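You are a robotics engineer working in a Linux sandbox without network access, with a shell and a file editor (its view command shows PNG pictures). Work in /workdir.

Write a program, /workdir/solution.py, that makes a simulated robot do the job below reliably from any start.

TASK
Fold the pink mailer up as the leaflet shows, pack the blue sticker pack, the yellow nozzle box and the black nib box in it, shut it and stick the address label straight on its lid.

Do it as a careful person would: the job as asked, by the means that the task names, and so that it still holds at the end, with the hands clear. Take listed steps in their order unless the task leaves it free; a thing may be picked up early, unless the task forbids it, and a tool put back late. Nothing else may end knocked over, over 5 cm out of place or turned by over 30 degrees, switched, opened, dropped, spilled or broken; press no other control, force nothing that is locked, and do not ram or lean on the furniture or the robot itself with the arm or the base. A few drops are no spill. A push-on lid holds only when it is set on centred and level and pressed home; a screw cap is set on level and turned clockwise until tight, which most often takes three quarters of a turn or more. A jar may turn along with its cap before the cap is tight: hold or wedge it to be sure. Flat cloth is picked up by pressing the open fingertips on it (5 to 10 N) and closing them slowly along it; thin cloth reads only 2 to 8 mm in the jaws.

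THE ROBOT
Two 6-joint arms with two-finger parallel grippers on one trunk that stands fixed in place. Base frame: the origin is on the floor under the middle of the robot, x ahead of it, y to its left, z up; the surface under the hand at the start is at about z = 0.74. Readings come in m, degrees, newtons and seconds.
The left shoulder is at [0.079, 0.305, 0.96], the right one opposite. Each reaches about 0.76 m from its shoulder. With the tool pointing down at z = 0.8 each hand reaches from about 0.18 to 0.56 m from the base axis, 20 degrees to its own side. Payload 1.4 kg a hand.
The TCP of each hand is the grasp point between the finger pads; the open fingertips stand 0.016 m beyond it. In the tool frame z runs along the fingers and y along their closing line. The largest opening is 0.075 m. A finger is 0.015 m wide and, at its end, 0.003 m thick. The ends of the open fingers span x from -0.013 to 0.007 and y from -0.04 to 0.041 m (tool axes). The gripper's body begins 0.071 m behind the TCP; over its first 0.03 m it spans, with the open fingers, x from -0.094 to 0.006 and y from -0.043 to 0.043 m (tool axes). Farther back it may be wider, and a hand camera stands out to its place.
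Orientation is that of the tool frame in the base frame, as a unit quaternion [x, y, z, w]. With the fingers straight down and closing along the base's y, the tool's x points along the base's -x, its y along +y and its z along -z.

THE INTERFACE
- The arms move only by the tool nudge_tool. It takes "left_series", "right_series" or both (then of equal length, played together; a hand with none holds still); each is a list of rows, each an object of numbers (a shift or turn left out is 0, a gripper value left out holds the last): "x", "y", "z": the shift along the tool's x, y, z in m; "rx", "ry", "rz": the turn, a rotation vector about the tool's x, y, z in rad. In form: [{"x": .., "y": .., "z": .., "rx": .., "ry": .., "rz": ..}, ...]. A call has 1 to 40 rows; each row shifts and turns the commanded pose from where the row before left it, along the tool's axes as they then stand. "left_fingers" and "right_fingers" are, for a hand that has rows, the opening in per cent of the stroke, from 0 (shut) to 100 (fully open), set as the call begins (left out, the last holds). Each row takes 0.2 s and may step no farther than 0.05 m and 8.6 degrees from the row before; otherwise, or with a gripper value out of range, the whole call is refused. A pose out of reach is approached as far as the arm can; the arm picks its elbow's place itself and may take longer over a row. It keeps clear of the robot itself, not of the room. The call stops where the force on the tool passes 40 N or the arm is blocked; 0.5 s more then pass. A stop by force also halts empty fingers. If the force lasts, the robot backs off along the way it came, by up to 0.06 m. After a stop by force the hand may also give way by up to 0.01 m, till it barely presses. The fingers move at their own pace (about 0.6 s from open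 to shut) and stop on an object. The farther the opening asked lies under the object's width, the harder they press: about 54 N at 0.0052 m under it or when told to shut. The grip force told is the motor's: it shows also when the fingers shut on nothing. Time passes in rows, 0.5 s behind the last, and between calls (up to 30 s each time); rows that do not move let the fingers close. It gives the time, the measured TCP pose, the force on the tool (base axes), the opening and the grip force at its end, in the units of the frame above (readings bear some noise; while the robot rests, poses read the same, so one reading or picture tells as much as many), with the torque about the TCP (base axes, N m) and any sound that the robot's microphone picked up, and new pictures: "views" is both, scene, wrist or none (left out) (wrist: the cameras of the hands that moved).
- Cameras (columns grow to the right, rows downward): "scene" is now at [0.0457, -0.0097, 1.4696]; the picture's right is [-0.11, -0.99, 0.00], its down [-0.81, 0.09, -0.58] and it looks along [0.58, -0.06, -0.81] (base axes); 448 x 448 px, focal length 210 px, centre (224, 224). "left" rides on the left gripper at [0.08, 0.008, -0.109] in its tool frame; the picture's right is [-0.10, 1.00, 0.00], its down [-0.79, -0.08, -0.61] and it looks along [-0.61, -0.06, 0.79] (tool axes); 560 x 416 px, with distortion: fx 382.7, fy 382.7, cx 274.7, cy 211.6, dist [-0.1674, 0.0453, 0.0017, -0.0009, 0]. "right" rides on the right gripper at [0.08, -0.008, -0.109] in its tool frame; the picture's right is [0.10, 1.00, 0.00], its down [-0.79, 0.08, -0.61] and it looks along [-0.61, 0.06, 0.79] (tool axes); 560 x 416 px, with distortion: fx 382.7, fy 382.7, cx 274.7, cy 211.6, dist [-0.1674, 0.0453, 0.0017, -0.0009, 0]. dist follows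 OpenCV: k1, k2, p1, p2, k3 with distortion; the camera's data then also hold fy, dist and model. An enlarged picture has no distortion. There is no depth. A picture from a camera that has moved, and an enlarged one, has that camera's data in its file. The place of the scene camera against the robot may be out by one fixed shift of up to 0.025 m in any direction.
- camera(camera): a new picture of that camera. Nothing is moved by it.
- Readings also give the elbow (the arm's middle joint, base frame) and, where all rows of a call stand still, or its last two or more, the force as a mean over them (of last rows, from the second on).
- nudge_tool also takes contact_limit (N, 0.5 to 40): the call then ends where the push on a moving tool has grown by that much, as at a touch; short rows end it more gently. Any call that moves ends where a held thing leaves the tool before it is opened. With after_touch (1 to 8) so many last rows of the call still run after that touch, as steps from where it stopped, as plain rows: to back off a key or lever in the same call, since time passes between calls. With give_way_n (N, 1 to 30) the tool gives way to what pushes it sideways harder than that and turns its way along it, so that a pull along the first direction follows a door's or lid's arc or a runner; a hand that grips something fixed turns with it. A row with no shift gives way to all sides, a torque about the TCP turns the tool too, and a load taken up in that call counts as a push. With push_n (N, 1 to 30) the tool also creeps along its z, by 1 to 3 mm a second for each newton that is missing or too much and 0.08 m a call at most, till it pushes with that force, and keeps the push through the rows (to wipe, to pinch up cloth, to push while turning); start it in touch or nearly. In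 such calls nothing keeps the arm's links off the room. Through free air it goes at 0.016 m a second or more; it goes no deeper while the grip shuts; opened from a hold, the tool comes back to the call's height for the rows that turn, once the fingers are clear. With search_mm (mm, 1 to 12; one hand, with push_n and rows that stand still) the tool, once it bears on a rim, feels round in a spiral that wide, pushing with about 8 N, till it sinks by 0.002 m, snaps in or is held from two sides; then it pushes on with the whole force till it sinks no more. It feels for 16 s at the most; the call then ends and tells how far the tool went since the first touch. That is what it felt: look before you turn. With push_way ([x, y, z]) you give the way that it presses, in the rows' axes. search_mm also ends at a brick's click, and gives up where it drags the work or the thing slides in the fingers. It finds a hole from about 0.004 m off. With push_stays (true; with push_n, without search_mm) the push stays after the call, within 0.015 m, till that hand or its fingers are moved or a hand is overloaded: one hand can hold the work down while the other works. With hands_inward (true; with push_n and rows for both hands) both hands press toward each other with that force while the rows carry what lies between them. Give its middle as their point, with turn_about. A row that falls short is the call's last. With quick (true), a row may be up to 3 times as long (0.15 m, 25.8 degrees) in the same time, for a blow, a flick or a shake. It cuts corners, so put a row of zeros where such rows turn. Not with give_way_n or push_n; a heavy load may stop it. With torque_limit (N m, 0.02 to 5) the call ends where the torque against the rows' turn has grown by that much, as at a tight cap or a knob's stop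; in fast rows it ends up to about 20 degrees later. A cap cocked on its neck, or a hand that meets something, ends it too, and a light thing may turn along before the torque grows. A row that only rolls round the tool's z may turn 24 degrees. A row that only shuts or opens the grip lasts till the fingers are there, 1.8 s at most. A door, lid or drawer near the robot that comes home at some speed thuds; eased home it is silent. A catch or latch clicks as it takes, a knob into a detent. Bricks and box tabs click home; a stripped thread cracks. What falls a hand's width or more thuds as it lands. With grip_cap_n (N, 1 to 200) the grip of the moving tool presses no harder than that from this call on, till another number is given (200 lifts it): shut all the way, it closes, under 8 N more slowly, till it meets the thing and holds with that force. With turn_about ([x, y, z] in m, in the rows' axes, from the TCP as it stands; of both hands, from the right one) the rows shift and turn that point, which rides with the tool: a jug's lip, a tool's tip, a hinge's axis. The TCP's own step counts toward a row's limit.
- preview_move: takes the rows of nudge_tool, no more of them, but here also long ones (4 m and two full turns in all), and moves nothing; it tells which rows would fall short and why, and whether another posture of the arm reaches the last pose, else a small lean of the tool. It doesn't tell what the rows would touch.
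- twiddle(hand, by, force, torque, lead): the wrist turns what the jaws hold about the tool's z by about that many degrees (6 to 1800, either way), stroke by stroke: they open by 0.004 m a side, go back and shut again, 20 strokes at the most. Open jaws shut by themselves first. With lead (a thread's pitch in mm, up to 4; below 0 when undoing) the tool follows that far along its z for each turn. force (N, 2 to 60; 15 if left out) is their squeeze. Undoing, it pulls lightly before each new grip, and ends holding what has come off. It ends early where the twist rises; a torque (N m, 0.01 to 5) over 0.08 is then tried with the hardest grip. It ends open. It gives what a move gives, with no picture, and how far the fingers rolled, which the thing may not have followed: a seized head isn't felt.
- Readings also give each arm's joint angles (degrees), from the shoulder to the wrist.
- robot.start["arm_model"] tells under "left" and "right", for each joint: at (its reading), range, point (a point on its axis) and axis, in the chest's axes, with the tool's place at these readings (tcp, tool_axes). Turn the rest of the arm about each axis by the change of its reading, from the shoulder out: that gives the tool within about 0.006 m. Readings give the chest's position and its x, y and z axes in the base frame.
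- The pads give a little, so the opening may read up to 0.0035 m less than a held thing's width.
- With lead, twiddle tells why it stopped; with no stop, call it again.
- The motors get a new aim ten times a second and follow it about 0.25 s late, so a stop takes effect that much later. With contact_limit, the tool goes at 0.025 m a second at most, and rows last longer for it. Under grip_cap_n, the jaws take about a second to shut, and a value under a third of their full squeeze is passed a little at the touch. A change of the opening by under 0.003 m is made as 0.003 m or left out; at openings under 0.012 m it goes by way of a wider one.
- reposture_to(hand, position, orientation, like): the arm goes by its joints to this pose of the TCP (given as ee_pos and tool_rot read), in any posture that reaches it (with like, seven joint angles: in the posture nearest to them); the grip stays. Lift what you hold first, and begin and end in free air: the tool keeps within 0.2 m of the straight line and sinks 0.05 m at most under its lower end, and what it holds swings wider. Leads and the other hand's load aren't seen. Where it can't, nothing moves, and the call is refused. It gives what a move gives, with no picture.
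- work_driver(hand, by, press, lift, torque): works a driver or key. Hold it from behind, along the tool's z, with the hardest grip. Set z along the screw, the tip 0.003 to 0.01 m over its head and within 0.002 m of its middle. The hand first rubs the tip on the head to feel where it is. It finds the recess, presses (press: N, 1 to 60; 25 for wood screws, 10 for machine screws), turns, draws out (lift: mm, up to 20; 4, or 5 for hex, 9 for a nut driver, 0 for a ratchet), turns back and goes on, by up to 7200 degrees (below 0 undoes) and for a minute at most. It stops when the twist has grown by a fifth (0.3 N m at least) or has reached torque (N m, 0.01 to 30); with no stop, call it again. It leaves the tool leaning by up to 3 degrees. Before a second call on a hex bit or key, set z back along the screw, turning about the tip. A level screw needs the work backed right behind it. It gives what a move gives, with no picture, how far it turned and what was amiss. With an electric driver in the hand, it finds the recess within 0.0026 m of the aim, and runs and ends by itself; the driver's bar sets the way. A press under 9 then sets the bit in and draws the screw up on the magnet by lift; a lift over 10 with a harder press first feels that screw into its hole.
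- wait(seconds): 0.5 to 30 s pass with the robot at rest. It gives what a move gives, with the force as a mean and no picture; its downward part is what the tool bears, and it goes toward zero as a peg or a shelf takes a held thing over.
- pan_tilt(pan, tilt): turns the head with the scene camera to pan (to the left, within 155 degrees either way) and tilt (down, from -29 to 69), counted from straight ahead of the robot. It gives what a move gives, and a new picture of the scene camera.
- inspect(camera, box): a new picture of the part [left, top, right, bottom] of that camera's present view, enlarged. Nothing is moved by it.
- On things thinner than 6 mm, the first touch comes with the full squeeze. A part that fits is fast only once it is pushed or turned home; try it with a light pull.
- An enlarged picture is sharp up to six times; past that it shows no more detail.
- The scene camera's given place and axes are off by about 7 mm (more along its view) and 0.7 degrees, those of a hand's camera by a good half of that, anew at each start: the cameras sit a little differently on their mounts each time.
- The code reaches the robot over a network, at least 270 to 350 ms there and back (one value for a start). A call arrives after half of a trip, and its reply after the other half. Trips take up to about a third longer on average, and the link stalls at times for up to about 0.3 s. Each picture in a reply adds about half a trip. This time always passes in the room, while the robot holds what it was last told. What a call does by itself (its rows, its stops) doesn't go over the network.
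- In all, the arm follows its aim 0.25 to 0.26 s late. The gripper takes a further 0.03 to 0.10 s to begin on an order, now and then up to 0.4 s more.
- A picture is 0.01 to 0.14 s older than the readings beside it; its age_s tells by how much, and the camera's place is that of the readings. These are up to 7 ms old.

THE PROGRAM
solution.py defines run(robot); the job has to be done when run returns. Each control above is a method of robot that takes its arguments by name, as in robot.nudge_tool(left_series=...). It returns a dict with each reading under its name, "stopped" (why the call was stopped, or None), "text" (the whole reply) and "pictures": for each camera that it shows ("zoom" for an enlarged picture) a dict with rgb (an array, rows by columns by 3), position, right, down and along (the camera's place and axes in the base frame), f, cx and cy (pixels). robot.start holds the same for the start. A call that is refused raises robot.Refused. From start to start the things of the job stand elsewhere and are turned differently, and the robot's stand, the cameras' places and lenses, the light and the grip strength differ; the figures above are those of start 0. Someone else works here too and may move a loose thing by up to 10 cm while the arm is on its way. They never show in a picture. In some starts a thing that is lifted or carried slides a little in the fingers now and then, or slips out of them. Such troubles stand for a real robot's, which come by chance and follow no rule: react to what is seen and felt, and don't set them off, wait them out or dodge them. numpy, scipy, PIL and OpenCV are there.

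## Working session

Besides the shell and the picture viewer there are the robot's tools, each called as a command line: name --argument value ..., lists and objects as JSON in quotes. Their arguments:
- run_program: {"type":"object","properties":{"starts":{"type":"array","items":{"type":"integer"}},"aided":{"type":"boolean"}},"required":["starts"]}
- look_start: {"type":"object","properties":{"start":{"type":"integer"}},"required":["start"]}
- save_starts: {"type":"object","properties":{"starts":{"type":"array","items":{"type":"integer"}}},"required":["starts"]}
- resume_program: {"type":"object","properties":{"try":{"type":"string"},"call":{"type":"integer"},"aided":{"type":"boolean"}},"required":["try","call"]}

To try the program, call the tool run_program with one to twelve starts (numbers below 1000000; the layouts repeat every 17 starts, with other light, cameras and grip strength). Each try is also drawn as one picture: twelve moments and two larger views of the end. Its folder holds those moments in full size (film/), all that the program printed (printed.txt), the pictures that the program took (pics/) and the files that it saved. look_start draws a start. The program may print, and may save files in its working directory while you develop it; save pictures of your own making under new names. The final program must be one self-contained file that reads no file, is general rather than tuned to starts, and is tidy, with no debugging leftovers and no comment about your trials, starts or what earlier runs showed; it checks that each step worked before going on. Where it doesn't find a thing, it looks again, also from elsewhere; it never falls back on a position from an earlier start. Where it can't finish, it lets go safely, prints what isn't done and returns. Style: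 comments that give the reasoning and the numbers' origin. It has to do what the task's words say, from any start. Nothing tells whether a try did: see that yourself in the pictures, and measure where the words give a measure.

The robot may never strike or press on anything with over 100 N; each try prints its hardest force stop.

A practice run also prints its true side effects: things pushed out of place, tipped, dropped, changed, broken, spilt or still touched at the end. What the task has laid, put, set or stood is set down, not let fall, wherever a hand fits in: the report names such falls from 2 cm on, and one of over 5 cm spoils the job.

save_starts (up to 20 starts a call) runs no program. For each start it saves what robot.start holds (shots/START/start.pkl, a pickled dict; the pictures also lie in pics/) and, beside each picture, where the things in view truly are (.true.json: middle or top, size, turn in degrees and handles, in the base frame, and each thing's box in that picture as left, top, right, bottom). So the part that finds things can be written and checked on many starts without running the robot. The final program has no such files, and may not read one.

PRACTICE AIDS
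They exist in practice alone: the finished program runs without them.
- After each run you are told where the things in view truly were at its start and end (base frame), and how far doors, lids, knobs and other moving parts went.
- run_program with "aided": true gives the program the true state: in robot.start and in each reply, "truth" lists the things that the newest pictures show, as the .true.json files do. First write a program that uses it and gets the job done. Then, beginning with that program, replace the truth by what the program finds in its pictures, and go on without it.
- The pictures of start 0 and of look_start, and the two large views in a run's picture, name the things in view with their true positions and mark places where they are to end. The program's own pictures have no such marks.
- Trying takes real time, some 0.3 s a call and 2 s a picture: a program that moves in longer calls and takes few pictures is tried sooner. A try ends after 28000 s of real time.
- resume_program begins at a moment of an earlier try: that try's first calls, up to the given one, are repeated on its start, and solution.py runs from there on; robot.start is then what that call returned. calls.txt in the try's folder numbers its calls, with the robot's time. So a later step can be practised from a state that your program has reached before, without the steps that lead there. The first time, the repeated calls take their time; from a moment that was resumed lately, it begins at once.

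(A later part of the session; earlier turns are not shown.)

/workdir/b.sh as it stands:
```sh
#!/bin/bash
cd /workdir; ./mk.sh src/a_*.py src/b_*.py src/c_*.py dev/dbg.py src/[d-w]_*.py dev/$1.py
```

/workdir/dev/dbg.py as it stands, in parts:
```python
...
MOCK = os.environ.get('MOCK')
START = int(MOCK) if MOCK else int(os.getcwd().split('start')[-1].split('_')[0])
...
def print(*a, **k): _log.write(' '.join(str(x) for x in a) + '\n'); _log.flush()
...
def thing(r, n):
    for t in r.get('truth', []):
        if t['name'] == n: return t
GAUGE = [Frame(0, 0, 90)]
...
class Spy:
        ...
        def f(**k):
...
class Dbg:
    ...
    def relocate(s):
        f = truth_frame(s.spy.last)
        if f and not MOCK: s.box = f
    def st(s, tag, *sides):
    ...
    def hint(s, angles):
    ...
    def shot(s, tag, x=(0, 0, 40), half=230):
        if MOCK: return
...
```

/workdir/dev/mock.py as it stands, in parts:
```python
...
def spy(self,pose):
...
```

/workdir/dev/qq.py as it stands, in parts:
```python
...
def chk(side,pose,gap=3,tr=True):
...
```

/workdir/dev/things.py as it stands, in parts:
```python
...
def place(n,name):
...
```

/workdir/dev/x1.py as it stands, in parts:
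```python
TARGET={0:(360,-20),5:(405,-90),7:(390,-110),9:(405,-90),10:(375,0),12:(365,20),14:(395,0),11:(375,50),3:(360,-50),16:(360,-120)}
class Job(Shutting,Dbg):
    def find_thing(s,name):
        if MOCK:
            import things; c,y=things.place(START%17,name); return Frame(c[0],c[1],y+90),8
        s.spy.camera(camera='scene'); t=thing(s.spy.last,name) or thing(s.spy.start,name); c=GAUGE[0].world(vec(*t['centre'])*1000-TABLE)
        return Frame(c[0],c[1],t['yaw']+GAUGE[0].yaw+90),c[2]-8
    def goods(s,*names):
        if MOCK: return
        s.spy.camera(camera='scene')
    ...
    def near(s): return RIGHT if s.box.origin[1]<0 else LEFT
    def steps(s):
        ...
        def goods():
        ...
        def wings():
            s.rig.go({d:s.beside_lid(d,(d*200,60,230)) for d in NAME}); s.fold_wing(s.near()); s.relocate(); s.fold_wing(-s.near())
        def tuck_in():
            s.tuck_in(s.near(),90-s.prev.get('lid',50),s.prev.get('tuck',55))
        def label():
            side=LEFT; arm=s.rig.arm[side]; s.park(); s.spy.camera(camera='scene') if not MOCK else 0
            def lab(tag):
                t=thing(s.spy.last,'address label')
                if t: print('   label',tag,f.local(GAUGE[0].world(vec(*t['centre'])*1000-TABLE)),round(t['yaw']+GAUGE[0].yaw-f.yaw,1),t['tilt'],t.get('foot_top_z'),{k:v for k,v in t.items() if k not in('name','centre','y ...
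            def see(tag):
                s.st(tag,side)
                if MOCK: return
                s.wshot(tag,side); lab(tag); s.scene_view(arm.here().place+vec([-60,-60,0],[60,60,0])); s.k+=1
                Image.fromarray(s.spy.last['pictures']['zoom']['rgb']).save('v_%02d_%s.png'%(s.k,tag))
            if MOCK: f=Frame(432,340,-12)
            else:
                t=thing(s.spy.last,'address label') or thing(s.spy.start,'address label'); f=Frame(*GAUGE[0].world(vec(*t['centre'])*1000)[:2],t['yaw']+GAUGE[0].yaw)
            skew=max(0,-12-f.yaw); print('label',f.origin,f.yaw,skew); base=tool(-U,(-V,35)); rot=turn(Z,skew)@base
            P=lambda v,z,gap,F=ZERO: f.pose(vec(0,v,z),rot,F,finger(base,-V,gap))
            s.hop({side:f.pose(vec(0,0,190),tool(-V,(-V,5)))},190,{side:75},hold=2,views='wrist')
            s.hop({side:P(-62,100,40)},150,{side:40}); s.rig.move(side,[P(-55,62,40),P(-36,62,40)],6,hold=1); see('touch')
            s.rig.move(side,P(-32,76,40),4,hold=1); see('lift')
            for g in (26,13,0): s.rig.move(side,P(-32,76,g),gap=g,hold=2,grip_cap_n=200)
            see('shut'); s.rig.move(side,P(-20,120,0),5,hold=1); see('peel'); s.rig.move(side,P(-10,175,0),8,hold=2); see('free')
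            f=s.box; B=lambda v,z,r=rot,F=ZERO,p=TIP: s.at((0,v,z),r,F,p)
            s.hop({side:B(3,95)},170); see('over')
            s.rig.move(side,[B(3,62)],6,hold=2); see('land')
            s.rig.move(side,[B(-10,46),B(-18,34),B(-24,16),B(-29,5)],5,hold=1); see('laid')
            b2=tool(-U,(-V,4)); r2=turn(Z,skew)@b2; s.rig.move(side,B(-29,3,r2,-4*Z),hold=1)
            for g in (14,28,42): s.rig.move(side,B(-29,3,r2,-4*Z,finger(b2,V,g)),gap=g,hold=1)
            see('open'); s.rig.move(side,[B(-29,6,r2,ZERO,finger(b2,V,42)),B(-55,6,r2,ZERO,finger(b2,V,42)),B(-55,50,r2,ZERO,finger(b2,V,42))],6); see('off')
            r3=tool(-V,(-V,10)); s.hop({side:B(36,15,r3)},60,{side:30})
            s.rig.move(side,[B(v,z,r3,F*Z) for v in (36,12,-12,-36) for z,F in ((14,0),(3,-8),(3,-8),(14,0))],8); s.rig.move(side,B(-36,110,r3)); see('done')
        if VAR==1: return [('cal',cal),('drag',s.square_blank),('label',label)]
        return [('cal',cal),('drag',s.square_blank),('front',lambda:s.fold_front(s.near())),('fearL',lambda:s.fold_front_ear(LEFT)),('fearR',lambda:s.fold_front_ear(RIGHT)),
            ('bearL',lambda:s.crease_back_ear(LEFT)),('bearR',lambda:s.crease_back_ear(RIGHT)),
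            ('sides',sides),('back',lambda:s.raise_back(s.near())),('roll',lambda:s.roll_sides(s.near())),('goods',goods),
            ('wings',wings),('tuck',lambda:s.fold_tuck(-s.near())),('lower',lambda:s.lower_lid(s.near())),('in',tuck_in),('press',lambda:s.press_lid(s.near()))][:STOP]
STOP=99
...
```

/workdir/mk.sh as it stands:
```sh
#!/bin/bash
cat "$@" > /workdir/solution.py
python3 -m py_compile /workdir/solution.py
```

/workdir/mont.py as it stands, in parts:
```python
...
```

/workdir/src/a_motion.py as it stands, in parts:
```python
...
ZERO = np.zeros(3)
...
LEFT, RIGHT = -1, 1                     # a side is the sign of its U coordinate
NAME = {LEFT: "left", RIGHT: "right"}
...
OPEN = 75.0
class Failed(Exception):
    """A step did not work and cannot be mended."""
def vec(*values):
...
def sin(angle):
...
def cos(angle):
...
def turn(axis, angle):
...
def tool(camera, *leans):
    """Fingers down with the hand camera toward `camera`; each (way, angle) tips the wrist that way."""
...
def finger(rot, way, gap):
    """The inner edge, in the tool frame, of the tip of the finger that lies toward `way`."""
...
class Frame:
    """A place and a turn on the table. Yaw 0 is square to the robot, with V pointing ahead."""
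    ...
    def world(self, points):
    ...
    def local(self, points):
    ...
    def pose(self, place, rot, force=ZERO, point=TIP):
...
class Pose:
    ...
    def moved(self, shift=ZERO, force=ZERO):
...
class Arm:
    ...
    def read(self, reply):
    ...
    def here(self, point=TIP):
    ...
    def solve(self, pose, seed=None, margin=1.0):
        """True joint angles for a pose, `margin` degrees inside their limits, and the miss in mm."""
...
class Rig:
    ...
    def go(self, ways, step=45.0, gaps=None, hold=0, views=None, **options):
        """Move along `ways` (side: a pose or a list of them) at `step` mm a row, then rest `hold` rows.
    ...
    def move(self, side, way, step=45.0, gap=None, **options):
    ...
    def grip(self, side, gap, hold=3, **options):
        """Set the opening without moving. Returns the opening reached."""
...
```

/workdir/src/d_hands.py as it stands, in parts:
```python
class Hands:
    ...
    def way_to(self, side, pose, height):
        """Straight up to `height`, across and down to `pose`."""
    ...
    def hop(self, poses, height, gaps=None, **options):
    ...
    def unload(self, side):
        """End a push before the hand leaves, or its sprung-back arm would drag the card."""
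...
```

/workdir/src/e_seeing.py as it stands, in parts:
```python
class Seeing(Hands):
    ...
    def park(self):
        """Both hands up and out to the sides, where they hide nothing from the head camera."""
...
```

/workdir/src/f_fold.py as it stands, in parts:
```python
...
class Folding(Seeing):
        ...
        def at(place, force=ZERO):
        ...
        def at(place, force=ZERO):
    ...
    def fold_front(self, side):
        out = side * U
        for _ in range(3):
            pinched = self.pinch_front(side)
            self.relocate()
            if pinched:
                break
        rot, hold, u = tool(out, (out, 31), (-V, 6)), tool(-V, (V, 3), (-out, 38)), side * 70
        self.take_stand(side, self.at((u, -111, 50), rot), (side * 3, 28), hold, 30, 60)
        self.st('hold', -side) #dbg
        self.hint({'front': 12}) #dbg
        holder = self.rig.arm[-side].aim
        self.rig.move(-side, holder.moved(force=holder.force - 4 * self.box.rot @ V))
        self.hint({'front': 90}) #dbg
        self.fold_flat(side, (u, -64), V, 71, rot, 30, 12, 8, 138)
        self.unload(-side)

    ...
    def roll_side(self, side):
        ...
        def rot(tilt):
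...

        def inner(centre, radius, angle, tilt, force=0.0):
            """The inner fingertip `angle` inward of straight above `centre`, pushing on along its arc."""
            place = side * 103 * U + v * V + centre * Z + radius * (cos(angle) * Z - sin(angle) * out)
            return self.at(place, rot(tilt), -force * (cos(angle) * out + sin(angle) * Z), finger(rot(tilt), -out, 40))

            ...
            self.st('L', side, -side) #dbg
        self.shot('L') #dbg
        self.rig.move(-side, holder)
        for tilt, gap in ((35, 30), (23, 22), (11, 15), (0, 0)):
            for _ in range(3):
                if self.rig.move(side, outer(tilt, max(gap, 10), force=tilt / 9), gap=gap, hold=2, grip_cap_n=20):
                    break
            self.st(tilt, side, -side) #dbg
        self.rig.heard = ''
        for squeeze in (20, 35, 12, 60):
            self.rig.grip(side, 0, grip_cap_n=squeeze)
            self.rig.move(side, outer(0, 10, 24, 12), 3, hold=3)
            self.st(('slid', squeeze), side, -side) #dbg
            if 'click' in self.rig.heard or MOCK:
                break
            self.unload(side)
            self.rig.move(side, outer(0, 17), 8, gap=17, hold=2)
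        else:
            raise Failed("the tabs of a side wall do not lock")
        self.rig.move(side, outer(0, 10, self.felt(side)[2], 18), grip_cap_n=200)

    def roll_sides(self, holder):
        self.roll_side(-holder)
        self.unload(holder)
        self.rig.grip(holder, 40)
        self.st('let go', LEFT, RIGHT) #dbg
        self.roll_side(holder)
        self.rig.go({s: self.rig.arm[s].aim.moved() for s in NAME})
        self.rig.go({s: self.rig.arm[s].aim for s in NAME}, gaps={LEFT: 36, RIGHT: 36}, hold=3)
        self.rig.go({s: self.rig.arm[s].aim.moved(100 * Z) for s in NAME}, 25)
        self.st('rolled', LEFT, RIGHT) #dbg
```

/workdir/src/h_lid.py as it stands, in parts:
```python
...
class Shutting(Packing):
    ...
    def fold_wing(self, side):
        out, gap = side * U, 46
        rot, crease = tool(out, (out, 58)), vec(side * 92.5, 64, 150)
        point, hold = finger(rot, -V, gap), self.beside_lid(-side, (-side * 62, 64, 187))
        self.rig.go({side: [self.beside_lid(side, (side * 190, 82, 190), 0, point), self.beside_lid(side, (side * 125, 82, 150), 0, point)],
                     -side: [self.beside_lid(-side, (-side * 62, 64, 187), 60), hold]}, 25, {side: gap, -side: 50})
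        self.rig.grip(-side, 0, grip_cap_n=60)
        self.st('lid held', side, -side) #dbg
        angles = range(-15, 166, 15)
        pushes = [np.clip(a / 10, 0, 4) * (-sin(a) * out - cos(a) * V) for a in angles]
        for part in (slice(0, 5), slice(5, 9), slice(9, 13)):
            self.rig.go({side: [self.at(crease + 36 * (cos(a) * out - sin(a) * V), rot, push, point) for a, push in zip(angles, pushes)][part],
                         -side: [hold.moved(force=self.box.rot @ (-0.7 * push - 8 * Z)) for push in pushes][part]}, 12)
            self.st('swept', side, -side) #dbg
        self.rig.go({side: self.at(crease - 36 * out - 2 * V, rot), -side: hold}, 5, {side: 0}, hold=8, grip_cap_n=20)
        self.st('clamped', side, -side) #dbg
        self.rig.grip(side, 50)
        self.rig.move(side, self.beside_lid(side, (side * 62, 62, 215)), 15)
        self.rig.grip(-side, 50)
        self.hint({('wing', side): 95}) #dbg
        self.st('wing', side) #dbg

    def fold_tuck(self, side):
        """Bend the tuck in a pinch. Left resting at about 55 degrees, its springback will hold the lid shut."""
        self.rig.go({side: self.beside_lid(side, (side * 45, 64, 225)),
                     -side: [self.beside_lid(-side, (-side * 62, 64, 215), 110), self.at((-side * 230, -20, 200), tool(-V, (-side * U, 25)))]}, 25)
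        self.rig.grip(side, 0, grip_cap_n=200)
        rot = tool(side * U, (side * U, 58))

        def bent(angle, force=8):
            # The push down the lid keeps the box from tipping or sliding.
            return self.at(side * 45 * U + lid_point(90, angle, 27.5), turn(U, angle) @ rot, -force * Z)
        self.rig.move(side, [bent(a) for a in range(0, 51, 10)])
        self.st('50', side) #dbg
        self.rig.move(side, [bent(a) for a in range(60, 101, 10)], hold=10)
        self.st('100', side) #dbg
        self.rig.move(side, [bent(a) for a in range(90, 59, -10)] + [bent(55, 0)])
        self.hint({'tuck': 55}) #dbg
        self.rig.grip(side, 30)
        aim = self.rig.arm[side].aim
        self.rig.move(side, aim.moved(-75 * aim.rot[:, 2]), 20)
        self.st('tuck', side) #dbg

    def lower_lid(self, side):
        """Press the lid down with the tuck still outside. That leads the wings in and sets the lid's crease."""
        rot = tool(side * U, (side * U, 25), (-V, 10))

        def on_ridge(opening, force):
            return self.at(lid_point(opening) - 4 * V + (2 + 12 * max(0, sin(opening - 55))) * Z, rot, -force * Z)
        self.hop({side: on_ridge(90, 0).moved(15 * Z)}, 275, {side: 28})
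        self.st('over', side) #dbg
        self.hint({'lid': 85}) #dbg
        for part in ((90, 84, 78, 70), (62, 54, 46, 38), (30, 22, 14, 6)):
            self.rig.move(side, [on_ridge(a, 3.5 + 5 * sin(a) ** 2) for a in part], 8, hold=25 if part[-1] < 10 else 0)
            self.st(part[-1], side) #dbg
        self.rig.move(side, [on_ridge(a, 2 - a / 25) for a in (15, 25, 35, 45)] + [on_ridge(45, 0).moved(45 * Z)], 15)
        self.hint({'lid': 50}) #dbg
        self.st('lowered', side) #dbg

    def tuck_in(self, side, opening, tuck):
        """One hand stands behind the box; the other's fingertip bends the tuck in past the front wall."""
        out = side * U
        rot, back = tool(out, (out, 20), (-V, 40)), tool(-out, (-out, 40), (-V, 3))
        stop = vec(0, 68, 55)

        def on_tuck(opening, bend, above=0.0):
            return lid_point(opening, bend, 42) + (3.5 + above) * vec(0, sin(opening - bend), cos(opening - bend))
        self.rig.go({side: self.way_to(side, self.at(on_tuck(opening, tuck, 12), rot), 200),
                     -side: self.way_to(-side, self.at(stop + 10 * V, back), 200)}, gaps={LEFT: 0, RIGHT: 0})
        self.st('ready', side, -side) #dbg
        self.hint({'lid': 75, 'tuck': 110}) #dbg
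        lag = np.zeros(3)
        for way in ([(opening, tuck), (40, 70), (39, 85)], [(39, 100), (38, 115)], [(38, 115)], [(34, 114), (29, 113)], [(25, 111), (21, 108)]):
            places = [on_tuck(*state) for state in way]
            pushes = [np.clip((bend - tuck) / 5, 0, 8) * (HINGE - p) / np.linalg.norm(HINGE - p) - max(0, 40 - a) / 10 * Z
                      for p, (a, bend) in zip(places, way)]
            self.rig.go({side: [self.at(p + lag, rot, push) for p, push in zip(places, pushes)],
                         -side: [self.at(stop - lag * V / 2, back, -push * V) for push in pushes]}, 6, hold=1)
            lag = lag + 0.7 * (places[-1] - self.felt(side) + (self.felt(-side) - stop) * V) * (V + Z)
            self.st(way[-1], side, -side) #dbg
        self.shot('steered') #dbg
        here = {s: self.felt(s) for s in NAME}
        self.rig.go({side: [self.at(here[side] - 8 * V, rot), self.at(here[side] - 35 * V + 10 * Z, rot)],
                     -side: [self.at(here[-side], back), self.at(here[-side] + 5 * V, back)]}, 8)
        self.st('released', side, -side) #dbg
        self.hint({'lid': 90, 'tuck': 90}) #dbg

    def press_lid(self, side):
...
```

```bash
cd /workdir && python3 - <<'E'
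s=open('src/f_fold.py').read()
s=s.replace('''        self.rig.go({s: self.rig.arm[s].aim.moved() for s in NAME})
        self.rig.go({s: self.rig.arm[s].aim for s in NAME}, gaps={LEFT: 36, RIGHT: 36}, hold=3)
''','''        # Both hands now slide the box to where the lid is easiest to reach, on the patch that the blank covered.
        grips = {s: self.rig.arm[s].here() for s in NAME}
        start, self.box = self.box, Frame(410, self.box.origin[1] - np.clip(self.box.origin[1], -145, 145), 0)
        self.rig.go({s: [grip, self.at(start.local(grip.place), start.rot.T @ grip.rot)] for s, grip in grips.items()}, 15, hold=1)
        self.rig.go({s: self.rig.arm[s].aim for s in NAME}, gaps={LEFT: 36, RIGHT: 36}, hold=3)
''')
open('src/f_fold.py','w').write(s)
s=open('src/h_lid.py').read()
s=s.replace("(side * 190, 82, 190)","(side * 172, 82, 185)")
s=s.replace('''range(60, 101, 10)], hold=10)''','''(60, 70, 78, 84)], hold=22)''').replace('''range(90, 59, -10)] + [bent(55, 0)]''','''(74, 64, 54)] + [bent(48, 0)]''').replace("{'tuck': 55}","{'tuck': 48}")
s=s.replace('''        self.rig.go({side: self.way_to(side, self.at(on_tuck(opening, tuck, 12), rot), 200),
                     -side: self.way_to(-side, self.at(stop + 10 * V, back), 200)}, gaps={LEFT: 0, RIGHT: 0})
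''','''        aside = self.at((-side * 170, 80, 150), back)
        self.rig.go({side: self.way_to(side, self.at(on_tuck(opening, tuck, 12), rot), 190), -side: [aside] * 3}, gaps={LEFT: 0, RIGHT: 0})
        self.rig.move(-side, [self.at(stop + 14 * V + 60 * Z, back), self.at(stop + 10 * V, back)], 35)
''').replace('''        self.st('released', side, -side) #dbg
''','''        self.st('released', side, -side) #dbg
        self.rig.move(-side, [self.at(stop + 14 * V + 60 * Z, back), aside, self.at((-side * 250, 0, 180), back)])
''').replace("rot, back = tool(out, (out, 20), (-V, 40))","rot, back = tool(out, (out, 25), (-V, 38))")
s=s.replace("rot = tool(side * U, (side * U, 25), (-V, 10))","rot = tool(side * U, (side * U, 25), (-V, 14))")
open('src/h_lid.py','w').write(s)
s=open('dev/x1.py').read()
s=s.replace("(d*200,60,230)","(d*170,30,230)")
open('dev/x1.py','w').write(s)
E
./b.sh x1 && python3 dev/mock.py 9 366,-68 | sed -n '/^roll/,$p'; python3 - <<'E'
import pickle
c=pickle.load(open('/workdir/runs/036_start9/calls.pkl','rb'))
print({t['name'] for x in c for t in x['r'].get('truth',[])})
E
sed -n '125,129p' runs/036_start9/calls.txt | cut -c1-150
```

```text
roll
  23 plates=0(l:f-b/('top', -1))
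  0 plates=0(l:f+b/('outer', -1))
  let go plates=0(l:f+b/('front ear', -1))
  L plates=0(l:f+b/('front ear', -1))
  23 plates=0(r:f+b/('top', 1))
  0 plates=0(r:f+b/('front ear', 1))
goods
  down card=8(r:plate/front)
wings
  lid held card=8(r:plate/front) plates=0(r:f+b/lid)
  swept plates=0(r:f+b/lid)
  swept card=8(l:plate/tuck) plates=0(r:f+b/lid)
  clamped card=7(l:plate/tuck) plates=0(r:f+b/lid)
  wing card=7(l:plate/tuck)
  lid held plates=0(l:f+b/lid)
  swept card=8(r:plate/tuck) plates=0(l:f+b/lid)
  clamped card=7(r:plate/tuck) plates=0(r:f+b/lid)
  wing card=7(r:plate/tuck)
tuck
  50 plates=0(r:f+b/tuck)
lower
  over joint=1(l4) -miss=-11(l)
in
  ready plates=0(r:f+b/back) card=9(r:plate/lid)
  (39, 85) plates=0(r:f+b/back)
press
time 507
{'address label', 'pink mailer left inner wall', 'pink mailer left outer wall', 'pink mailer right inner wall', 'pink mailer lid', 'pink mailer back wall', 'pink mailer right back ear', 'black nib box', 'pink mailer left back ear', 'pink mailer left front ear', 'pink mailer right outer wall', 'yellow nozzle box', 'pink mailer', 'label feeder', 'pink mailer front wall', 'pink mailer right wall top', 'pink mailer left wall top', 'pink mailer inside', 'pink mailer right lid wing', 'blue sticker pack', 'order goods board', 'pink mailer left lid wing', 'pink mailer right front ear'}
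125 300.1 s nudge_tool
126 301.9 s nudge_tool
127 302.3 s inspect
128 304.8 s nudge_tool
129 308.1 s nudge_tool
```

```bash
cd /workdir && sed -n '/^label/,$p' runs/036_start17/log.txt | cut -c1-140; sed -n '/^label/,$p' runs/036_start31/log.txt | cut -c1-140; python3 mont.py pics/m.png 6 260 $(ls runs/036_start17/v_*.png | sed -n '1,20p' | awk 'NR%2==0') $(ls runs/036_start17/v_*.png | sed -n '1,20p' | awk 'NR%2==1' | sed -n '3,10p')
```

```text
label [438.3 334.8   0. ] -13.178810717150071 1.1788107171500712
[19] touch l(-397,34,60.9)F(0,-2,1)g40 
   label touch [ 0.  0. 77.] 0.0 0 [0.815, 0.82] {}
[22] lift l(-397,39,75.9)F(-0,-0,-1)g40 
   label lift [ 0.4  3.1 85. ] 0.0 0 [0.815, 0.834] {}
[27] shut l(-397,45,81.4)F(0,3,-0)g0 
   label shut [ 0.7  6.3 88. ] 0.0 0 [0.815, 0.84] {}
[30] peel l(-395,52,120.2)F(-0,-0,-2)g0 
   label peel [ -0.8   3.9 107. ] 0.0 45 [0.815, 0.879] {}
[33] free l(-392,61,174.8)F(-1,-1,-1)g0 
   label free [  0.7   6.3 155. ] 0.0 59 [0.857, 0.934] {}
[36] over l(-2,3,95.6)F(-0,-1,1)g0 
   label over [-3.8 14.1 71. ] 0.0 59 [0.772, 0.85] {}
[39] land l(-1,3,63.7)F(-0,-1,1)g0 
   label land [-2.7 16.  41. ] 0.0 57 [0.743, 0.818] {}
[42] laid l(-1,-25,12.9)F(-3,-4,9)g0  |1,-2 y1 t0
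   label laid [-2.9  3.1 15. ] 1.0 1 [0.743, 0.768] {}
[48] open l(-2,-14,9.8)F(2,6,11)g42  |1,-4 y1 t0
   label open [-3.1 -4.9  3. ] 0.0 0 [0.743, 0.744] {}
[51] off l(-2,-54,50.1)F(1,-0,-1)g42  |1,-23 y0 t0
   label off [ -3.4 -23.9   3. ] 0.0 0 [0.743, 0.744] {}
[56] done l(-1,-37,109.0)F(6,4,-1)g30  |1,-23 y0 t0
   label done [ -3.4 -23.9   3. ] 0.0 0 [0.743, 0.744] {}
== label: call 59 t=109
label [482.3 404.4   0. ] -27.881875323869835 15.881875323869835
[19] touch l(-428,70,58.2)F(-1,-5,1)g40 
   label touch [ 0.  0. 75.] 0.0 0 [0.814, 0.816] {}
[22] lift l(-424,80,75.9)F(-2,4,-3)g40 
   label lift [-0.9  4.  86. ] 0.0 0 [0.815, 0.837] {}
[27] shut l(-422,88,81.7)F(1,0,2)g0 
   label shut [-4.5  6.7 89. ] 9.0 7 [0.815, 0.844] {}
[30] peel l(-417,92,119.4)F(-0,0,-2)g0 
   label peel [ -3.2   4.  108. ] 11.0 44 [0.815, 0.882] {}
[33] free l(-413,101,174.7)F(-0,-1,-1)g0 
   label free [ -0.    4.5 155. ] 10.0 59 [0.854, 0.937] {}
[36] over l(-1,2,97.9)F(-2,-1,2)g0 
   label over [-4. 13. 75.] 10.0 59 [0.774, 0.856] {}
[39] land l(-1,2,63.9)F(0,-0,1)g0 
   label land [-5. 15. 43.] 10.0 56 [0.743, 0.823] {}
[42] laid l(-2,-26,12.1)F(1,1,6)g0 
   label laid [-12.   2.  17.] 10.0 5 [0.743, 0.771] {}
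[48] open l(-6,-18,10.5)F(0,6,12)g42  |-0,-2 y0 t0
   label open [-11.  -7.   3.] 14.0 0 [0.743, 0.744] {}
[51] off l(-1,-55,49.6)F(-0,0,-2)g42  |3,-20 y0 t0
   label off [ -8. -24.   3.] 14.0 0 [0.743, 0.744] {}
[56] done l(-2,-38,109.2)F(-1,-0,-1)g30  |3,-20 y0 t0
   label done [ -8. -24.   3.] 14.0 0 [0.743, 0.744] {}
== label: call 59 t=110
```

View /workdir/pics/m.png

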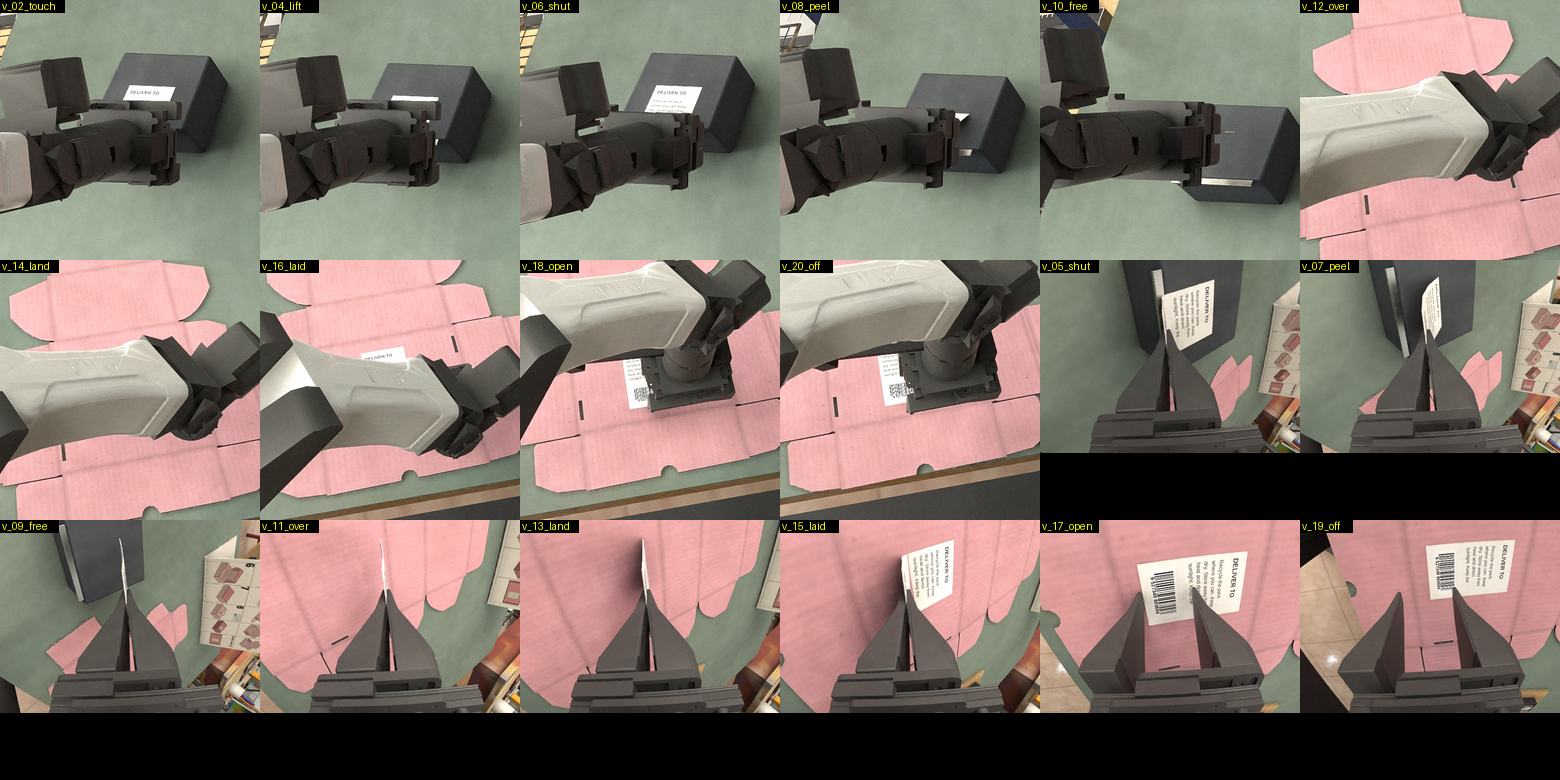

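```bash
cd /workdir && cat > dev/q6.py <<'E'
exec(open("dev/qq.py").read()); from things import place
def mg(side,pose):
    a=A[side]; q,m=a.solve(pose,a.home,0); d=np.degrees(np.minimum(q-a.low,a.high-q))
    return '  -  ' if m>1 else '%3.0f:%d'%(d.min(),d.argmin()+1)
for n in list(range(17))+[(410,-18)]:
    if type(n)==int: c,y=place(n,'address label'); f=Frame(c[0],c[1],y+90)
    else: c,y=n,-90; f=Frame(*n,0)
    print('%10s'%str(n),f'({c[0]:.0f},{c[1]:4.0f}) y{y+90:3.0f}',*[' '.join(mg(LEFT,f.pose(vec(0,-33,75),tool(-U,(-U,o),(-V,l)))) for o in (-20,-10,0,10,20))+' |' for l in (35,25)],chk(LEFT,f.pose(vec(0,-50,70),tool(-U,(-V,35))),40))
E
python3 dev/q6.py
```

```text
         0 (432, 340) y-12  21:3  19:6  13:6   5:6   -   |  25:6  19:6  13:6   6:6   -   |  99
         1 (408, 443) y 12  26:3  23:3  23:3  16:6   8:6 |  35:3  29:6  23:6  17:6   9:6 |  97
         2 (311, 296) y 17  27:3  18:3  10:3   3:3   -   |  32:3  24:3  17:3  12:3   8:3 |   3
         3 (389, 346) y  5  22:3  17:3  15:3  14:3  16:3 |  31:3  27:3  25:3  25:3  18:6 |  76
         4 (535, 368) y  4  38:6  34:6  29:6  25:6  20:6 |  38:6  34:6  29:6  25:6  19:6 |  99
         5 (353, 298) y 12  29:3  20:3  13:3   8:3   5:3 |  35:3  28:3  22:3  18:3  15:3 |  44
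         6 (352, 213) y-13  23:3  16:3  11:3   9:3   9:3 |  31:3  25:3  21:3  19:3  19:3 |  39
         7 (404, 274) y  8  38:3  30:3  23:3  19:3  16:3 |  46:3  39:3  33:3  29:3  26:3 |  76
         8 (472, 309) y  2  42:3  37:3  33:3  31:6  25:6 |  48:6  42:6  36:6  31:6  25:6 |  99
         9 (372, 330) y-16   7:3   7:3   7:6   -     -   |  16:3  17:3   9:6   -     -   |  60
        10 (456, 353) y-34   -     -     -     -     -   |   -     -     -     -     -   |   -
        11 (469, 410) y 29  52:5  48:3  42:3  37:3  33:3 |  58:5  57:6  52:6  47:6  42:6 |  99
        12 (473, 385) y-28   -     -     -     -     -   |   -     -     -     -     -   |   -
        13 (352, 356) y  0  10:3   7:3   6:3   9:3   2:6 |  19:3  17:3  17:3  15:6   4:6 |   -
        14 (474, 411) y-27   -     -     -     -     -   |   -     -     -     -     -   |   -
        15 (374, 286) y 24  46:3  36:3  26:3  18:3  11:3 |  51:3  42:3  34:3  26:3  20:3 |  52
        16 (437, 241) y  9  50:5  42:3  34:3  28:3  24:3 |  57:5  51:3  44:3  38:3  34:3 |  99
(410, -18) (410, -18) y  0  27:4  47:4  58:5  64:3  54:3 |  18:4  37:4  52:4  66:4  62:3 |  65
```

```bash
cd /workdir && cat > src/i_label.py <<'E'


LID_TOP = 74.0


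class Labelling(Shutting):
    """Step 8 of the leaflet."""

    def label_grasp(self, label):
        """The hand's lean toward the robot and its skew against the label: the least that the wrist's roll allows."""
        arm = self.rig.arm[LEFT]
        for skew in range(0, 41, 2):
            for lean in (35, 29, 23, 18):
                pose = label.pose(vec(0, -33, 75), turn(Z, skew) @ tool(-U, (-V, lean)))
                # The wrist, 200 mm up the fingers, has to stay in front of the robot's mounting plate.
                if pose.at(-184 * Z)[0] > 175 and arm.solve(pose, arm.home, 3)[1] < 1:
                    return lean, skew
        raise Failed("the label is out of reach")

    def peel_label(self):
        """One finger lifts the label's free end from below, then the other closes on it."""
        label = self.find_label()
        lean, skew = self.label_grasp(label)
        rot, wide = turn(Z, skew) @ tool(-U, (-V, lean)), min(OPEN, 23 / sin(lean))

        def at(v, z, gap):
            return label.pose(vec(0, v, z), rot, ZERO, finger(rot, -V, gap))
        self.hop({LEFT: at(-62, 100, wide)}, 150, {LEFT: wide})
        self.rig.move(LEFT, [at(-55, 62, wide), at(-36, 62, wide)], 6, hold=1)
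        self.rig.move(LEFT, at(-32, 76, wide), 4, hold=1)
        for gap in np.linspace(wide, 0, 1 + int(wide / 13))[1:]:
            self.rig.move(LEFT, at(-32, 76, gap), gap=gap, hold=2, grip_cap_n=200)
        self.rig.move(LEFT, at(-20, 120, 0), 5)
        self.rig.move(LEFT, at(-10, 175, 0), 8)
        self.st('peeled', LEFT); self.goods('address label') #dbg
        return skew

    def stick_label(self, skew):
        """The label hangs straight from the fingers. Its far end lands first and the rest is rolled down behind it."""
        u = 21
        rot, upright = (turn(Z, skew / 5) @ tool(-U, (-V, lean)) for lean in (35, 4))
        self.hop({LEFT: self.at((u, 6, LID_TOP + 92), rot)}, 175)
        self.rig.move(LEFT, self.at((u, 6, LID_TOP + 59), rot), 6, hold=2)
        self.rig.move(LEFT, [self.at((u, v, LID_TOP + z), rot) for v, z in ((-7, 43), (-15, 31), (-20, 17), (-22, 10))], 5, hold=1)
        self.st('laid', LEFT); self.goods('address label') #dbg
        self.rig.move(LEFT, self.at((u, -20, LID_TOP + 9), upright), hold=1)
        for gap in (14, 28, 42):
            self.rig.move(LEFT, self.at((u, -20, LID_TOP + 6), upright, ZERO, finger(upright, V, gap)), gap=gap, hold=1)
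        self.st('open', LEFT); self.goods('address label') #dbg
        rot = tool(-V, (-V, 10))
        self.hop({LEFT: self.at((18, 40, LID_TOP + 12), rot)}, LID_TOP + 50, {LEFT: 30})
        self.rig.move(LEFT, [self.at((18, v, LID_TOP + z), rot, -force * Z)
                             for v in range(40, -37, -15) for z, force in ((10, 0), (0, 8), (0, 8), (10, 0))], 8)
        self.rig.move(LEFT, self.rig.arm[LEFT].aim.moved(80 * Z))
        self.st('stuck', LEFT); self.goods('address label') #dbg
E
python3 - <<'E'
s=open('/workdir/dev/x1.py').read()
s=s.replace('class Job(Shutting,Dbg):','''class Job(Labelling,Dbg):
    def find_label(s):
        if MOCK:
            import things; c,y=things.place(START%17,'address label'); return Frame(c[0],c[1],y+90)
        s.spy.camera(camera='scene'); t=thing(s.spy.last,'address label'); return Frame(*GAUGE[0].world(vec(*t['centre'])*1000)[:2],t['yaw']+GAUGE[0].yaw)''')
i=s.index("        def label():"); j=s.index("        return [('cal',cal),('drag',s.square_blank),('front'")
s=s[:i]+'''        def label():
            s.park(); s.shot('closed'); s.relocate(); s.stick_label(s.peel_label()); s.park()
'''+s[j:]
s=s.replace("('press',lambda:s.press_lid(s.near()))]","('press',lambda:s.press_lid(s.near())),('label',label)]")
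s=s.replace("90-s.prev.get('lid',50),s.prev.get('tuck',55))","90-s.prev.get('lid',50),s.prev.get('tuck',s.prev.get('lid tuck',48)))")
open('/workdir/dev/x1.py','w').write(s)
s=open('/workdir/src/h_lid.py').read()
s=s.replace("moved(15 * Z)}, 275,","moved(15 * Z)}, 255,")
open('/workdir/src/h_lid.py','w').write(s)
E
./b.sh x1 && python3 dev/mock.py 9 366,-68 | sed -n '/^tuck/,$p'; grep -l "tuck" runs/036*/printed.txt runs/036*/log.txt; grep -o '"name": "[^"]*"' -h shots/*/pics/*.true.json | sort | uniq -c; grep -o 'pink mailer[a-z ]*' -h runs/03[4-6]*/log.txt | sort | uniq -c
```

```text
tuck
  50 plates=0(r:f+b/tuck)
lower
  over joint=4(l4)
in
  ready plates=0(r:f+b/back) card=9(r:plate/lid)
  (39, 85) plates=0(r:f+b/back)
press
label
time 563
     51 "name": "address label"
     51 "name": "black nib box"
     51 "name": "blue sticker pack"
     27 "name": "label feeder"
     39 "name": "order goods board"
     24 "name": "pink mailer back wall"
     39 "name": "pink mailer front wall"
     51 "name": "pink mailer inside"
     21 "name": "pink mailer left back ear"
     51 "name": "pink mailer left front ear"
     36 "name": "pink mailer left inner wall"
      3 "name": "pink mailer left lid wing"
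     42 "name": "pink mailer left outer wall"
     42 "name": "pink mailer left wall top"
      3 "name": "pink mailer lid"
     15 "name": "pink mailer right back ear"
     30 "name": "pink mailer right front ear"
     33 "name": "pink mailer right inner wall"
      9 "name": "pink mailer right lid wing"
     33 "name": "pink mailer right outer wall"
     36 "name": "pink mailer right wall top"
     51 "name": "pink mailer"
     51 "name": "yellow nozzle box"
```

resume_program --try "036_start9" --call 127 --aided true

```text
start 9: the program ran to its end; ended at 356 s after 29 calls; force stops 1, the hardest at 40 N; side effects: mo box right back ear is still touched; mo box left inner is still touched; picture: runs/037_start9/film.png
truly, at the start (base frame, m): pink mailer middle [0.432, -0.023, 0.741], turned -64.0 degrees; blue sticker pack middle [0.521, -0.464, 0.756], turned -101.0 degrees; pink mailer inside top [0.435, -0.022, 0.743], turned -64.0 degrees; yellow nozzle box middle [0.605, -0.48, 0.756], turned -101.0 degrees; black nib box middle [0.438, -0.447, 0.756], turned -101.0 degrees; address label middle [0.372, 0.33, 0.815], turned -106.0 degrees; label feeder middle [0.409, 0.319, 0.777], turned -106.0 degrees; pink mailer left inner wall middle [0.339, 0.172, 0.741], turned to 0.0 degrees (shut 90.0, open 0.0); pink mailer left wall top middle [0.355, 0.137, 0.741], turned to 0.0 degrees (shut 90.0, open 0.0); order goods board middle [0.521, -0.464, 0.744], turned -101.0 degrees; pink mailer left outer wall middle [0.372, 0.102, 0.741], turned to 0.0 degrees (shut 90.0, open 0.0); pink mailer left back ear middle [0.465, 0.135, 0.741], turned to 0.0 degrees (shut 90.0, open 0.0); pink mailer left front ear middle [0.288,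 0.05, 0.741], turned to -0.0 degrees (shut 90.0, open 0.0); pink mailer left lid wing middle [0.559, 0.169, 0.741], turned to 0.0 degrees (shut 90.0, open 0.0)
truly, at the end (base frame, m): pink mailer middle [0.39, -0.074, 0.741], turned -91.0 degrees; pink mailer inside top [0.394, -0.074, 0.743], turned -91.0 degrees; yellow nozzle box middle [0.605, -0.48, 0.756], turned -101.0 degrees; address label middle [0.372, 0.33, 0.815], turned -106.0 degrees; pink mailer left front ear middle [0.351, 0.026, 0.779], turned to 89.9 degrees (shut 90.0, open 0.0); pink mailer right back ear middle [0.422, -0.175, 0.775], turned to 89.5 degrees (shut 90.0, open 0.0); pink mailer left inner wall middle [0.391, 0.02, 0.781], turned to 119.3 degrees (shut 90.0, open 0.0); pink mailer left outer wall middle [0.391, 0.029, 0.777], turned to 90.2 degrees (shut 90.0, open 0.0); pink mailer left wall top middle [0.391, 0.026, 0.815], turned to 55.5 degrees (shut 90.0, open 0.0); pink mailer right outer wall middle [0.388, -0.208, 0.761], turned to 33.3 degrees (shut 90.0, open 0.0); pink mailer right front ear middle [0.348, -0.172, 0.779], turned to 93.7 degrees (shut 90.0, open 0.0); pink mailer right wall top middle [0.387, -0.24, 0.783], turned to 7.0 degrees (shut 90.0, open 0.0); pink mailer left back ear middle [0.425, 0.025, 0.775], turned to 90.0 degrees (shut 90.0, open 0.0); pink mailer right inner wall middle [0.387, -0.255, 0.818], turned to 28.9 degrees (shut 90.0, open 0.0); pink mailer right lid wing middle [0.45, -0.194, 0.876], turned to 0.1 degrees (shut 90.0, open 0.0); pink mailer front wall middle [0.321, -0.073, 0.776], turned to 82.7 degrees (shut 90.0, open 0.0)
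truly, parts that move: pink mailer left inner wall turns from 90 (shut) to 0 (open) degrees: 0 at the start, 0 to 123.7 on the way, 119.3 at the end; pink mailer left wall top turns from 90 (shut) to 0 (open) degrees: 0 at the start, 0 to 60.6 on the way, 55.5 at the end; pink mailer left outer wall turns from 90 (shut) to 0 (open) degrees: 0 at the start, 0 to 90.4 on the way, 90.2 at the end; pink mailer left back ear turns from 90 (shut) to 0 (open) degrees: 0 at the start, 0 to 172 on the way, 90 at the end; pink mailer left front ear turns from 90 (shut) to 0 (open) degrees: -0 at the start, -6.4 to 172 on the way, 89.9 at the end; pink mailer left lid wing turns from 90 (shut) to 0 (open) degrees: 0 at the start, 0 to 0 on the way, 0 at the end; pink mailer right front ear turns from 90 (shut) to 0 (open) degrees: -0 at the start, -6.4 to 172 on the way, 93.7 at the end; pink mailer right inner wall turns from 90 (shut) to 0 (open) degrees: 0 at the start, -0.1 to 61.3 on the way, 28.9 at the end
```

```bash
cd /workdir; cat runs/037_start9/log.txt | cut -c1-170; ls runs/037_start9
```

```text
resumed after back 0.4000000000000341
[128] ready l(-233,-20,62.0)F(1,-4,1)g40 r(101,24,38.9)F(0,-0,10)g2 
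[129] up l(-104,-22,97.9)F(-4,-4,3)g40 r(101,24,38.9)F(-0,0,9)g2 Li=22 Lo=81 Lt=16
[130] L l(-85,-22,87.8)F(-8,-1,7)g40 r(101,25,38.1)F(2,-4,19)g2 Li=39 Lo=86 Lt=31
[131] L l(-76,-20,72.0)F(-2,-2,6)g40 r(101,25,38.4)F(1,-5,18)g2 Li=67 Lo=90 Lt=44
  !! 134 stopped in row 4 (left hand): the held thing left the tool; the commanded pose is now the measured one
[135] 35 l(-102,-19,44.0)F(0,0,4)g29 r(100,25,38.6)F(2,2,12)g2 Lbe=92 Li=95 |3,1 y1 t0
  !! 136 stopped in row 4 (left hand): the held thing left the tool; the commanded pose is now the measured one
[137] 23 l(-101,-17,44.3)F(1,1,6)g21 r(101,25,38.6)F(1,5,9)g2 Lfe=90 Li=112 Lt=45 |3,2 y0 t0
[138] 11 l(-99,-18,44.9)F(-3,-3,10)g15 r(101,25,38.6)F(1,5,8)g2 Li=120 |3,1 y0 t0
[139] 0 l(-100,-17,45.4)F(-1,-3,8)g10 r(101,25,38.6)F(0,5,9)g2 Lbe=90 Li=124 Lt=52 |3,1 y0 t0
  !! 141 stopped in row 7 (left hand): the force on the tool passed its limit at 40 N 
[141] ('slid', 20) l(-95,-15,40.5)F(1,-2,15)g8 r(102,30,43.1)F(2,-0,4)g2 Li=120 Lt=59 |4,3 y0 t0
[145] ('slid', 35) l(-104,-26,25.7)F(-1,-8,34)g8 r(101,24,38.3)F(2,2,12)g2  |3,2 y0 t0
[149] ('slid', 12) l(-105,-28,23.3)F(-1,-6,31)g9 r(101,24,38.2)F(1,2,12)g2  |3,2 y0 t0
[153] ('slid', 60) l(-104,-27,23.6)F(0,-6,30)g8 r(101,24,38.2)F(1,2,12)g2  |3,2 y-1 t0
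FAILED the tabs of a side wall do not lock
calls.pkl
calls.txt
film
film.png
keep.pkl
log.txt
pics
printed.txt
solution.py
v_08_L.png
v_09_end.png
```

```bash
cd /workdir && python3 - <<'E'
import pickle,glob
def ang(r):
    return {t['name'][12:]:t['now'] for t in r.get('truth',[]) if 'now' in t}
for run in ('036_start0','036_start9','037_start9','035_start11','035_start14','035_start0','035_start9'):
    c=pickle.load(open(f'runs/{run}/calls.pkl','rb')); print(run)
    for sd in ('left','right'):
        last=None; o=[]
        for x in c:
            a=ang(x['r']); k=tuple(round(a.get(f'{sd} {n}',-9)) for n in ('outer wall','wall top','inner wall'))
            if k[1]>3 and (last is None or max(abs(p-q) for p,q in zip(k,last))>5): o.append('%d/%d/%d'%k+(f"(f{a.get('front wall',0):.0f} b{a.get('back wall',0):.0f})" if k[0]>85 and k[1]>35 else '')); last=k
        print('  ',sd,*o)
E
```

```text
036_start0
   left
   right 3/5/5 0/18/36 0/4/14 -9/4/14 0/4/14 31/20/40 91/20/42 42/8/20 30/7/19 -9/5/16 89/9/21 90/48/41(f0 b0) 90/60/44(f0 b0) 89/72/64(f0 b0) 89/78/88(f91 b0) 89/76/94(f91 b0) 90/70/110(f91 b0) 90/80/101(f91 b0)
036_start9
   left 3/5/4 4/22/29 0/7/10 -9/7/10 0/7/10 30/27/36 82/31/42 38/13/20 37/13/-9 37/13/19 -9/13/19 83/21/29 88/30/63 89/30/79 89/29/102 90/33/125 90/44/124(f0 b0) 90/55/123(f0 b0) 90/49/120(f0 b0) 90/57/122(f0 b0) 90/50/113(f0 b0) 57/33/74 51/33/72
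   right 2/5/5 0/17/34 28/18/49 77/19/61 35/7/29 34/7/-9 34/7/29 16/7/28 24/4/22 90/11/36 91/22/78 91/20/97 88/19/120 90/29/130 90/48/125(f0 b0) 90/59/121(f0 b0) 90/52/119(f0 b0) 90/58/121(f0 b0) 90/48/112(f0 b0) 84/33/75 68/31/67 50/32/69
037_start9
   left -9/13/19 81/16/22 86/31/39 90/44/67(f0 b0) 90/45/91(f0 b0) 90/45/112(f0 b0) 90/46/120(f0 b0) 90/52/124(f0 b0) 90/59/120(f0 b0)
   right 33/7/29
035_start11
   left 2/5/5 0/16/40 30/18/49 71/22/70 33/8/34 32/8/-9 32/8/33 31/8/-9 31/8/33 77/16/58 89/16/83 90/17/97 90/18/117 90/18/137 90/34/132 90/55/124(f0 b0) 89/39/114(f0 b0) 83/26/76 52/26/74
   right 2/6/5 0/15/43 30/16/52 70/17/77 32/5/37 31/5/-9 31/5/37 -9/5/37 66/12/64 70/15/97 70/9/107 90/21/138 84/12/111 51/10/81
035_start14
   left 2/6/5 0/16/40 33/16/44 77/30/58 36/12/27 35/12/-9 35/12/27 35/12/-9 35/12/27 -9/12/27 47/14/29 53/16/35 60/51/65 62/35/81 32/14/78 44/28/109 35/13/68
   right 2/5/5 0/16/39 30/17/49 75/19/67 34/6/32 32/6/-9 26/5/30 55/6/32 25/6/32 20/12/52 19/22/50 23/9/35
035_start0
   left
   right 2/5/5 0/19/37 0/4/14 36/19/38 97/16/32 46/7/18 -9/6/17 91/7/9 98/6/9 70/7/14
035_start9
   left 2/5/5 0/18/36 0/4/14 -9/4/14 0/4/14 30/20/42 71/33/59 32/13/28 32/13/-9 32/13/28 32/13/-9 32/13/28 -9/13/27 66/25/46 72/35/77 72/33/84 75/10/107 90/21/138 90/27/135 83/10/112 51/8/91
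   right 2/5/5 0/16/34 25/17/55 69/18/76 31/6/37 29/6/-9 29/6/36 86/10/54 91/16/88 90/15/104 88/15/125 90/18/138 90/45/128(f0 b0) 90/55/124(f0 b0) 88/38/111(f0 b0) 88/30/97 88/27/91 52/25/73
```

View /workdir/runs/037_start9/v_08_L.png

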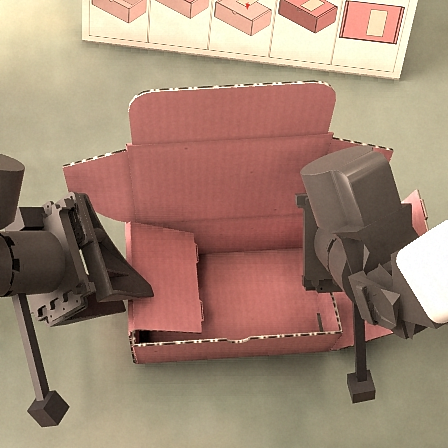

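```bash
cd /workdir && python3 - <<'E'
s=open('src/f_fold.py').read()
i=s.index("        def inner(centre, radius"); j=s.index("        self.rig.heard = ''\n        for squeeze")
s=s[:i]+'''        def inner(centre, radius, angle, tilt, push=0.0, pull=0.0):
            """The inner fingertip `angle` inward of straight above `centre`, pushing on and pulling outward."""
            radial, onward = cos(angle) * Z - sin(angle) * out, -sin(angle) * Z - cos(angle) * out
            return self.at(103 * out + v * V + centre * Z + radius * radial, rot(tilt), push * onward + pull * radial,
                           finger(rot(tilt), -out, 56))

        def outer(tilt, gap, z=42, force=0.0):
            return self.at((side * 104.5, v, z), rot(tilt), -force * Z, finger(rot(tilt), out, gap))
        self.hop({side: inner(1.5, 140, -66, 25)}, 135, {side: 56})
        self.st('ready', side, -side) #dbg
        self.hint({(k, side): 90 for k in ('outer', 'top', 'inner')}) #dbg
        self.rig.move(side, [inner(1.5, 94, a, t, 1.5) for a, t in ((-55, 28), (-35, 36), (-15, 45), (0, 45))], 15)
        self.st('up', side, -side) #dbg
        # Of the two creases on top the inner one takes all the bend, unless the fingertip drags on the wall
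        # as it pushes. And unless the outer one has turned by 80 degrees, the tabs do not get down to the slots.
        spiral = [(a, 14 + 0.27 * a) for a in range(25, 131, 15)]
        arc = [inner(73, r, a, min(45, 165 - a), 140 / r, 130 / r) for a, r in spiral]
        for part in (arc[:2], arc[2:4], arc[4:6], arc[6:]):
            self.rig.go({side: part, -side: [holder.moved(force=holder.force - 0.8 * p.force * (U + V)) for p in part]}, 6)
            self.st('L', side, -side) #dbg
        self.rig.move(-side, holder)
        for tilt, gap, z in ((22, 30, 22), (10, 18, 22), (0, 0, 20)):
            for _ in range(3):
                if self.rig.move(side, outer(tilt, max(gap, 10), z, 3), gap=gap, hold=2, grip_cap_n=15):
                    break
            self.st(tilt, side, -side) #dbg
'''+s[j:]
s=s.replace('''        self.rig.heard = ''
        for squeeze in (20, 35, 12, 60):
            self.rig.grip(side, 0, grip_cap_n=squeeze)
            self.rig.move(side, outer(0, 10, 24, 12), 3, hold=3)
            self.st(('slid', squeeze), side, -side) #dbg
            if 'click' in self.rig.heard or MOCK:
                break
            self.unload(side)
            self.rig.move(side, outer(0, 17), 8, gap=17, hold=2)
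''','''        for squeeze in (8, 15, 8, 15):
            if 'click' in self.rig.heard or MOCK:
                break
            self.rig.move(side, self.rig.arm[side].aim.moved(), gap=17)
            self.rig.move(side, outer(0, 10, 50), 8)
            self.rig.grip(side, 0, grip_cap_n=squeeze)
            self.rig.move(side, outer(0, 10, 28, squeeze), 3, hold=3)
            self.st(('slid', squeeze), side, -side) #dbg
''').replace("        holder = self.rig.arm[-side].aim\n\n        def rot(tilt)","        holder, self.rig.heard = self.rig.arm[-side].aim, \"\"\n\n        def rot(tilt)")
open('src/f_fold.py','w').write(s)
E
./b.sh x1 && python3 dev/mock.py 9 366,-68 | sed -n '/^roll/,/^goods/p'
```

```text
roll
  22 plates=0(l:f-b/('front ear', -1))
  0 plates=0(l:f+b/('outer', -1))
  let go plates=0(l:f+b/('front ear', -1))
  L plates=0(l:f+b/('front ear', -1))
  10 plates=0(r:f+b/('front ear', 1))
goods
```

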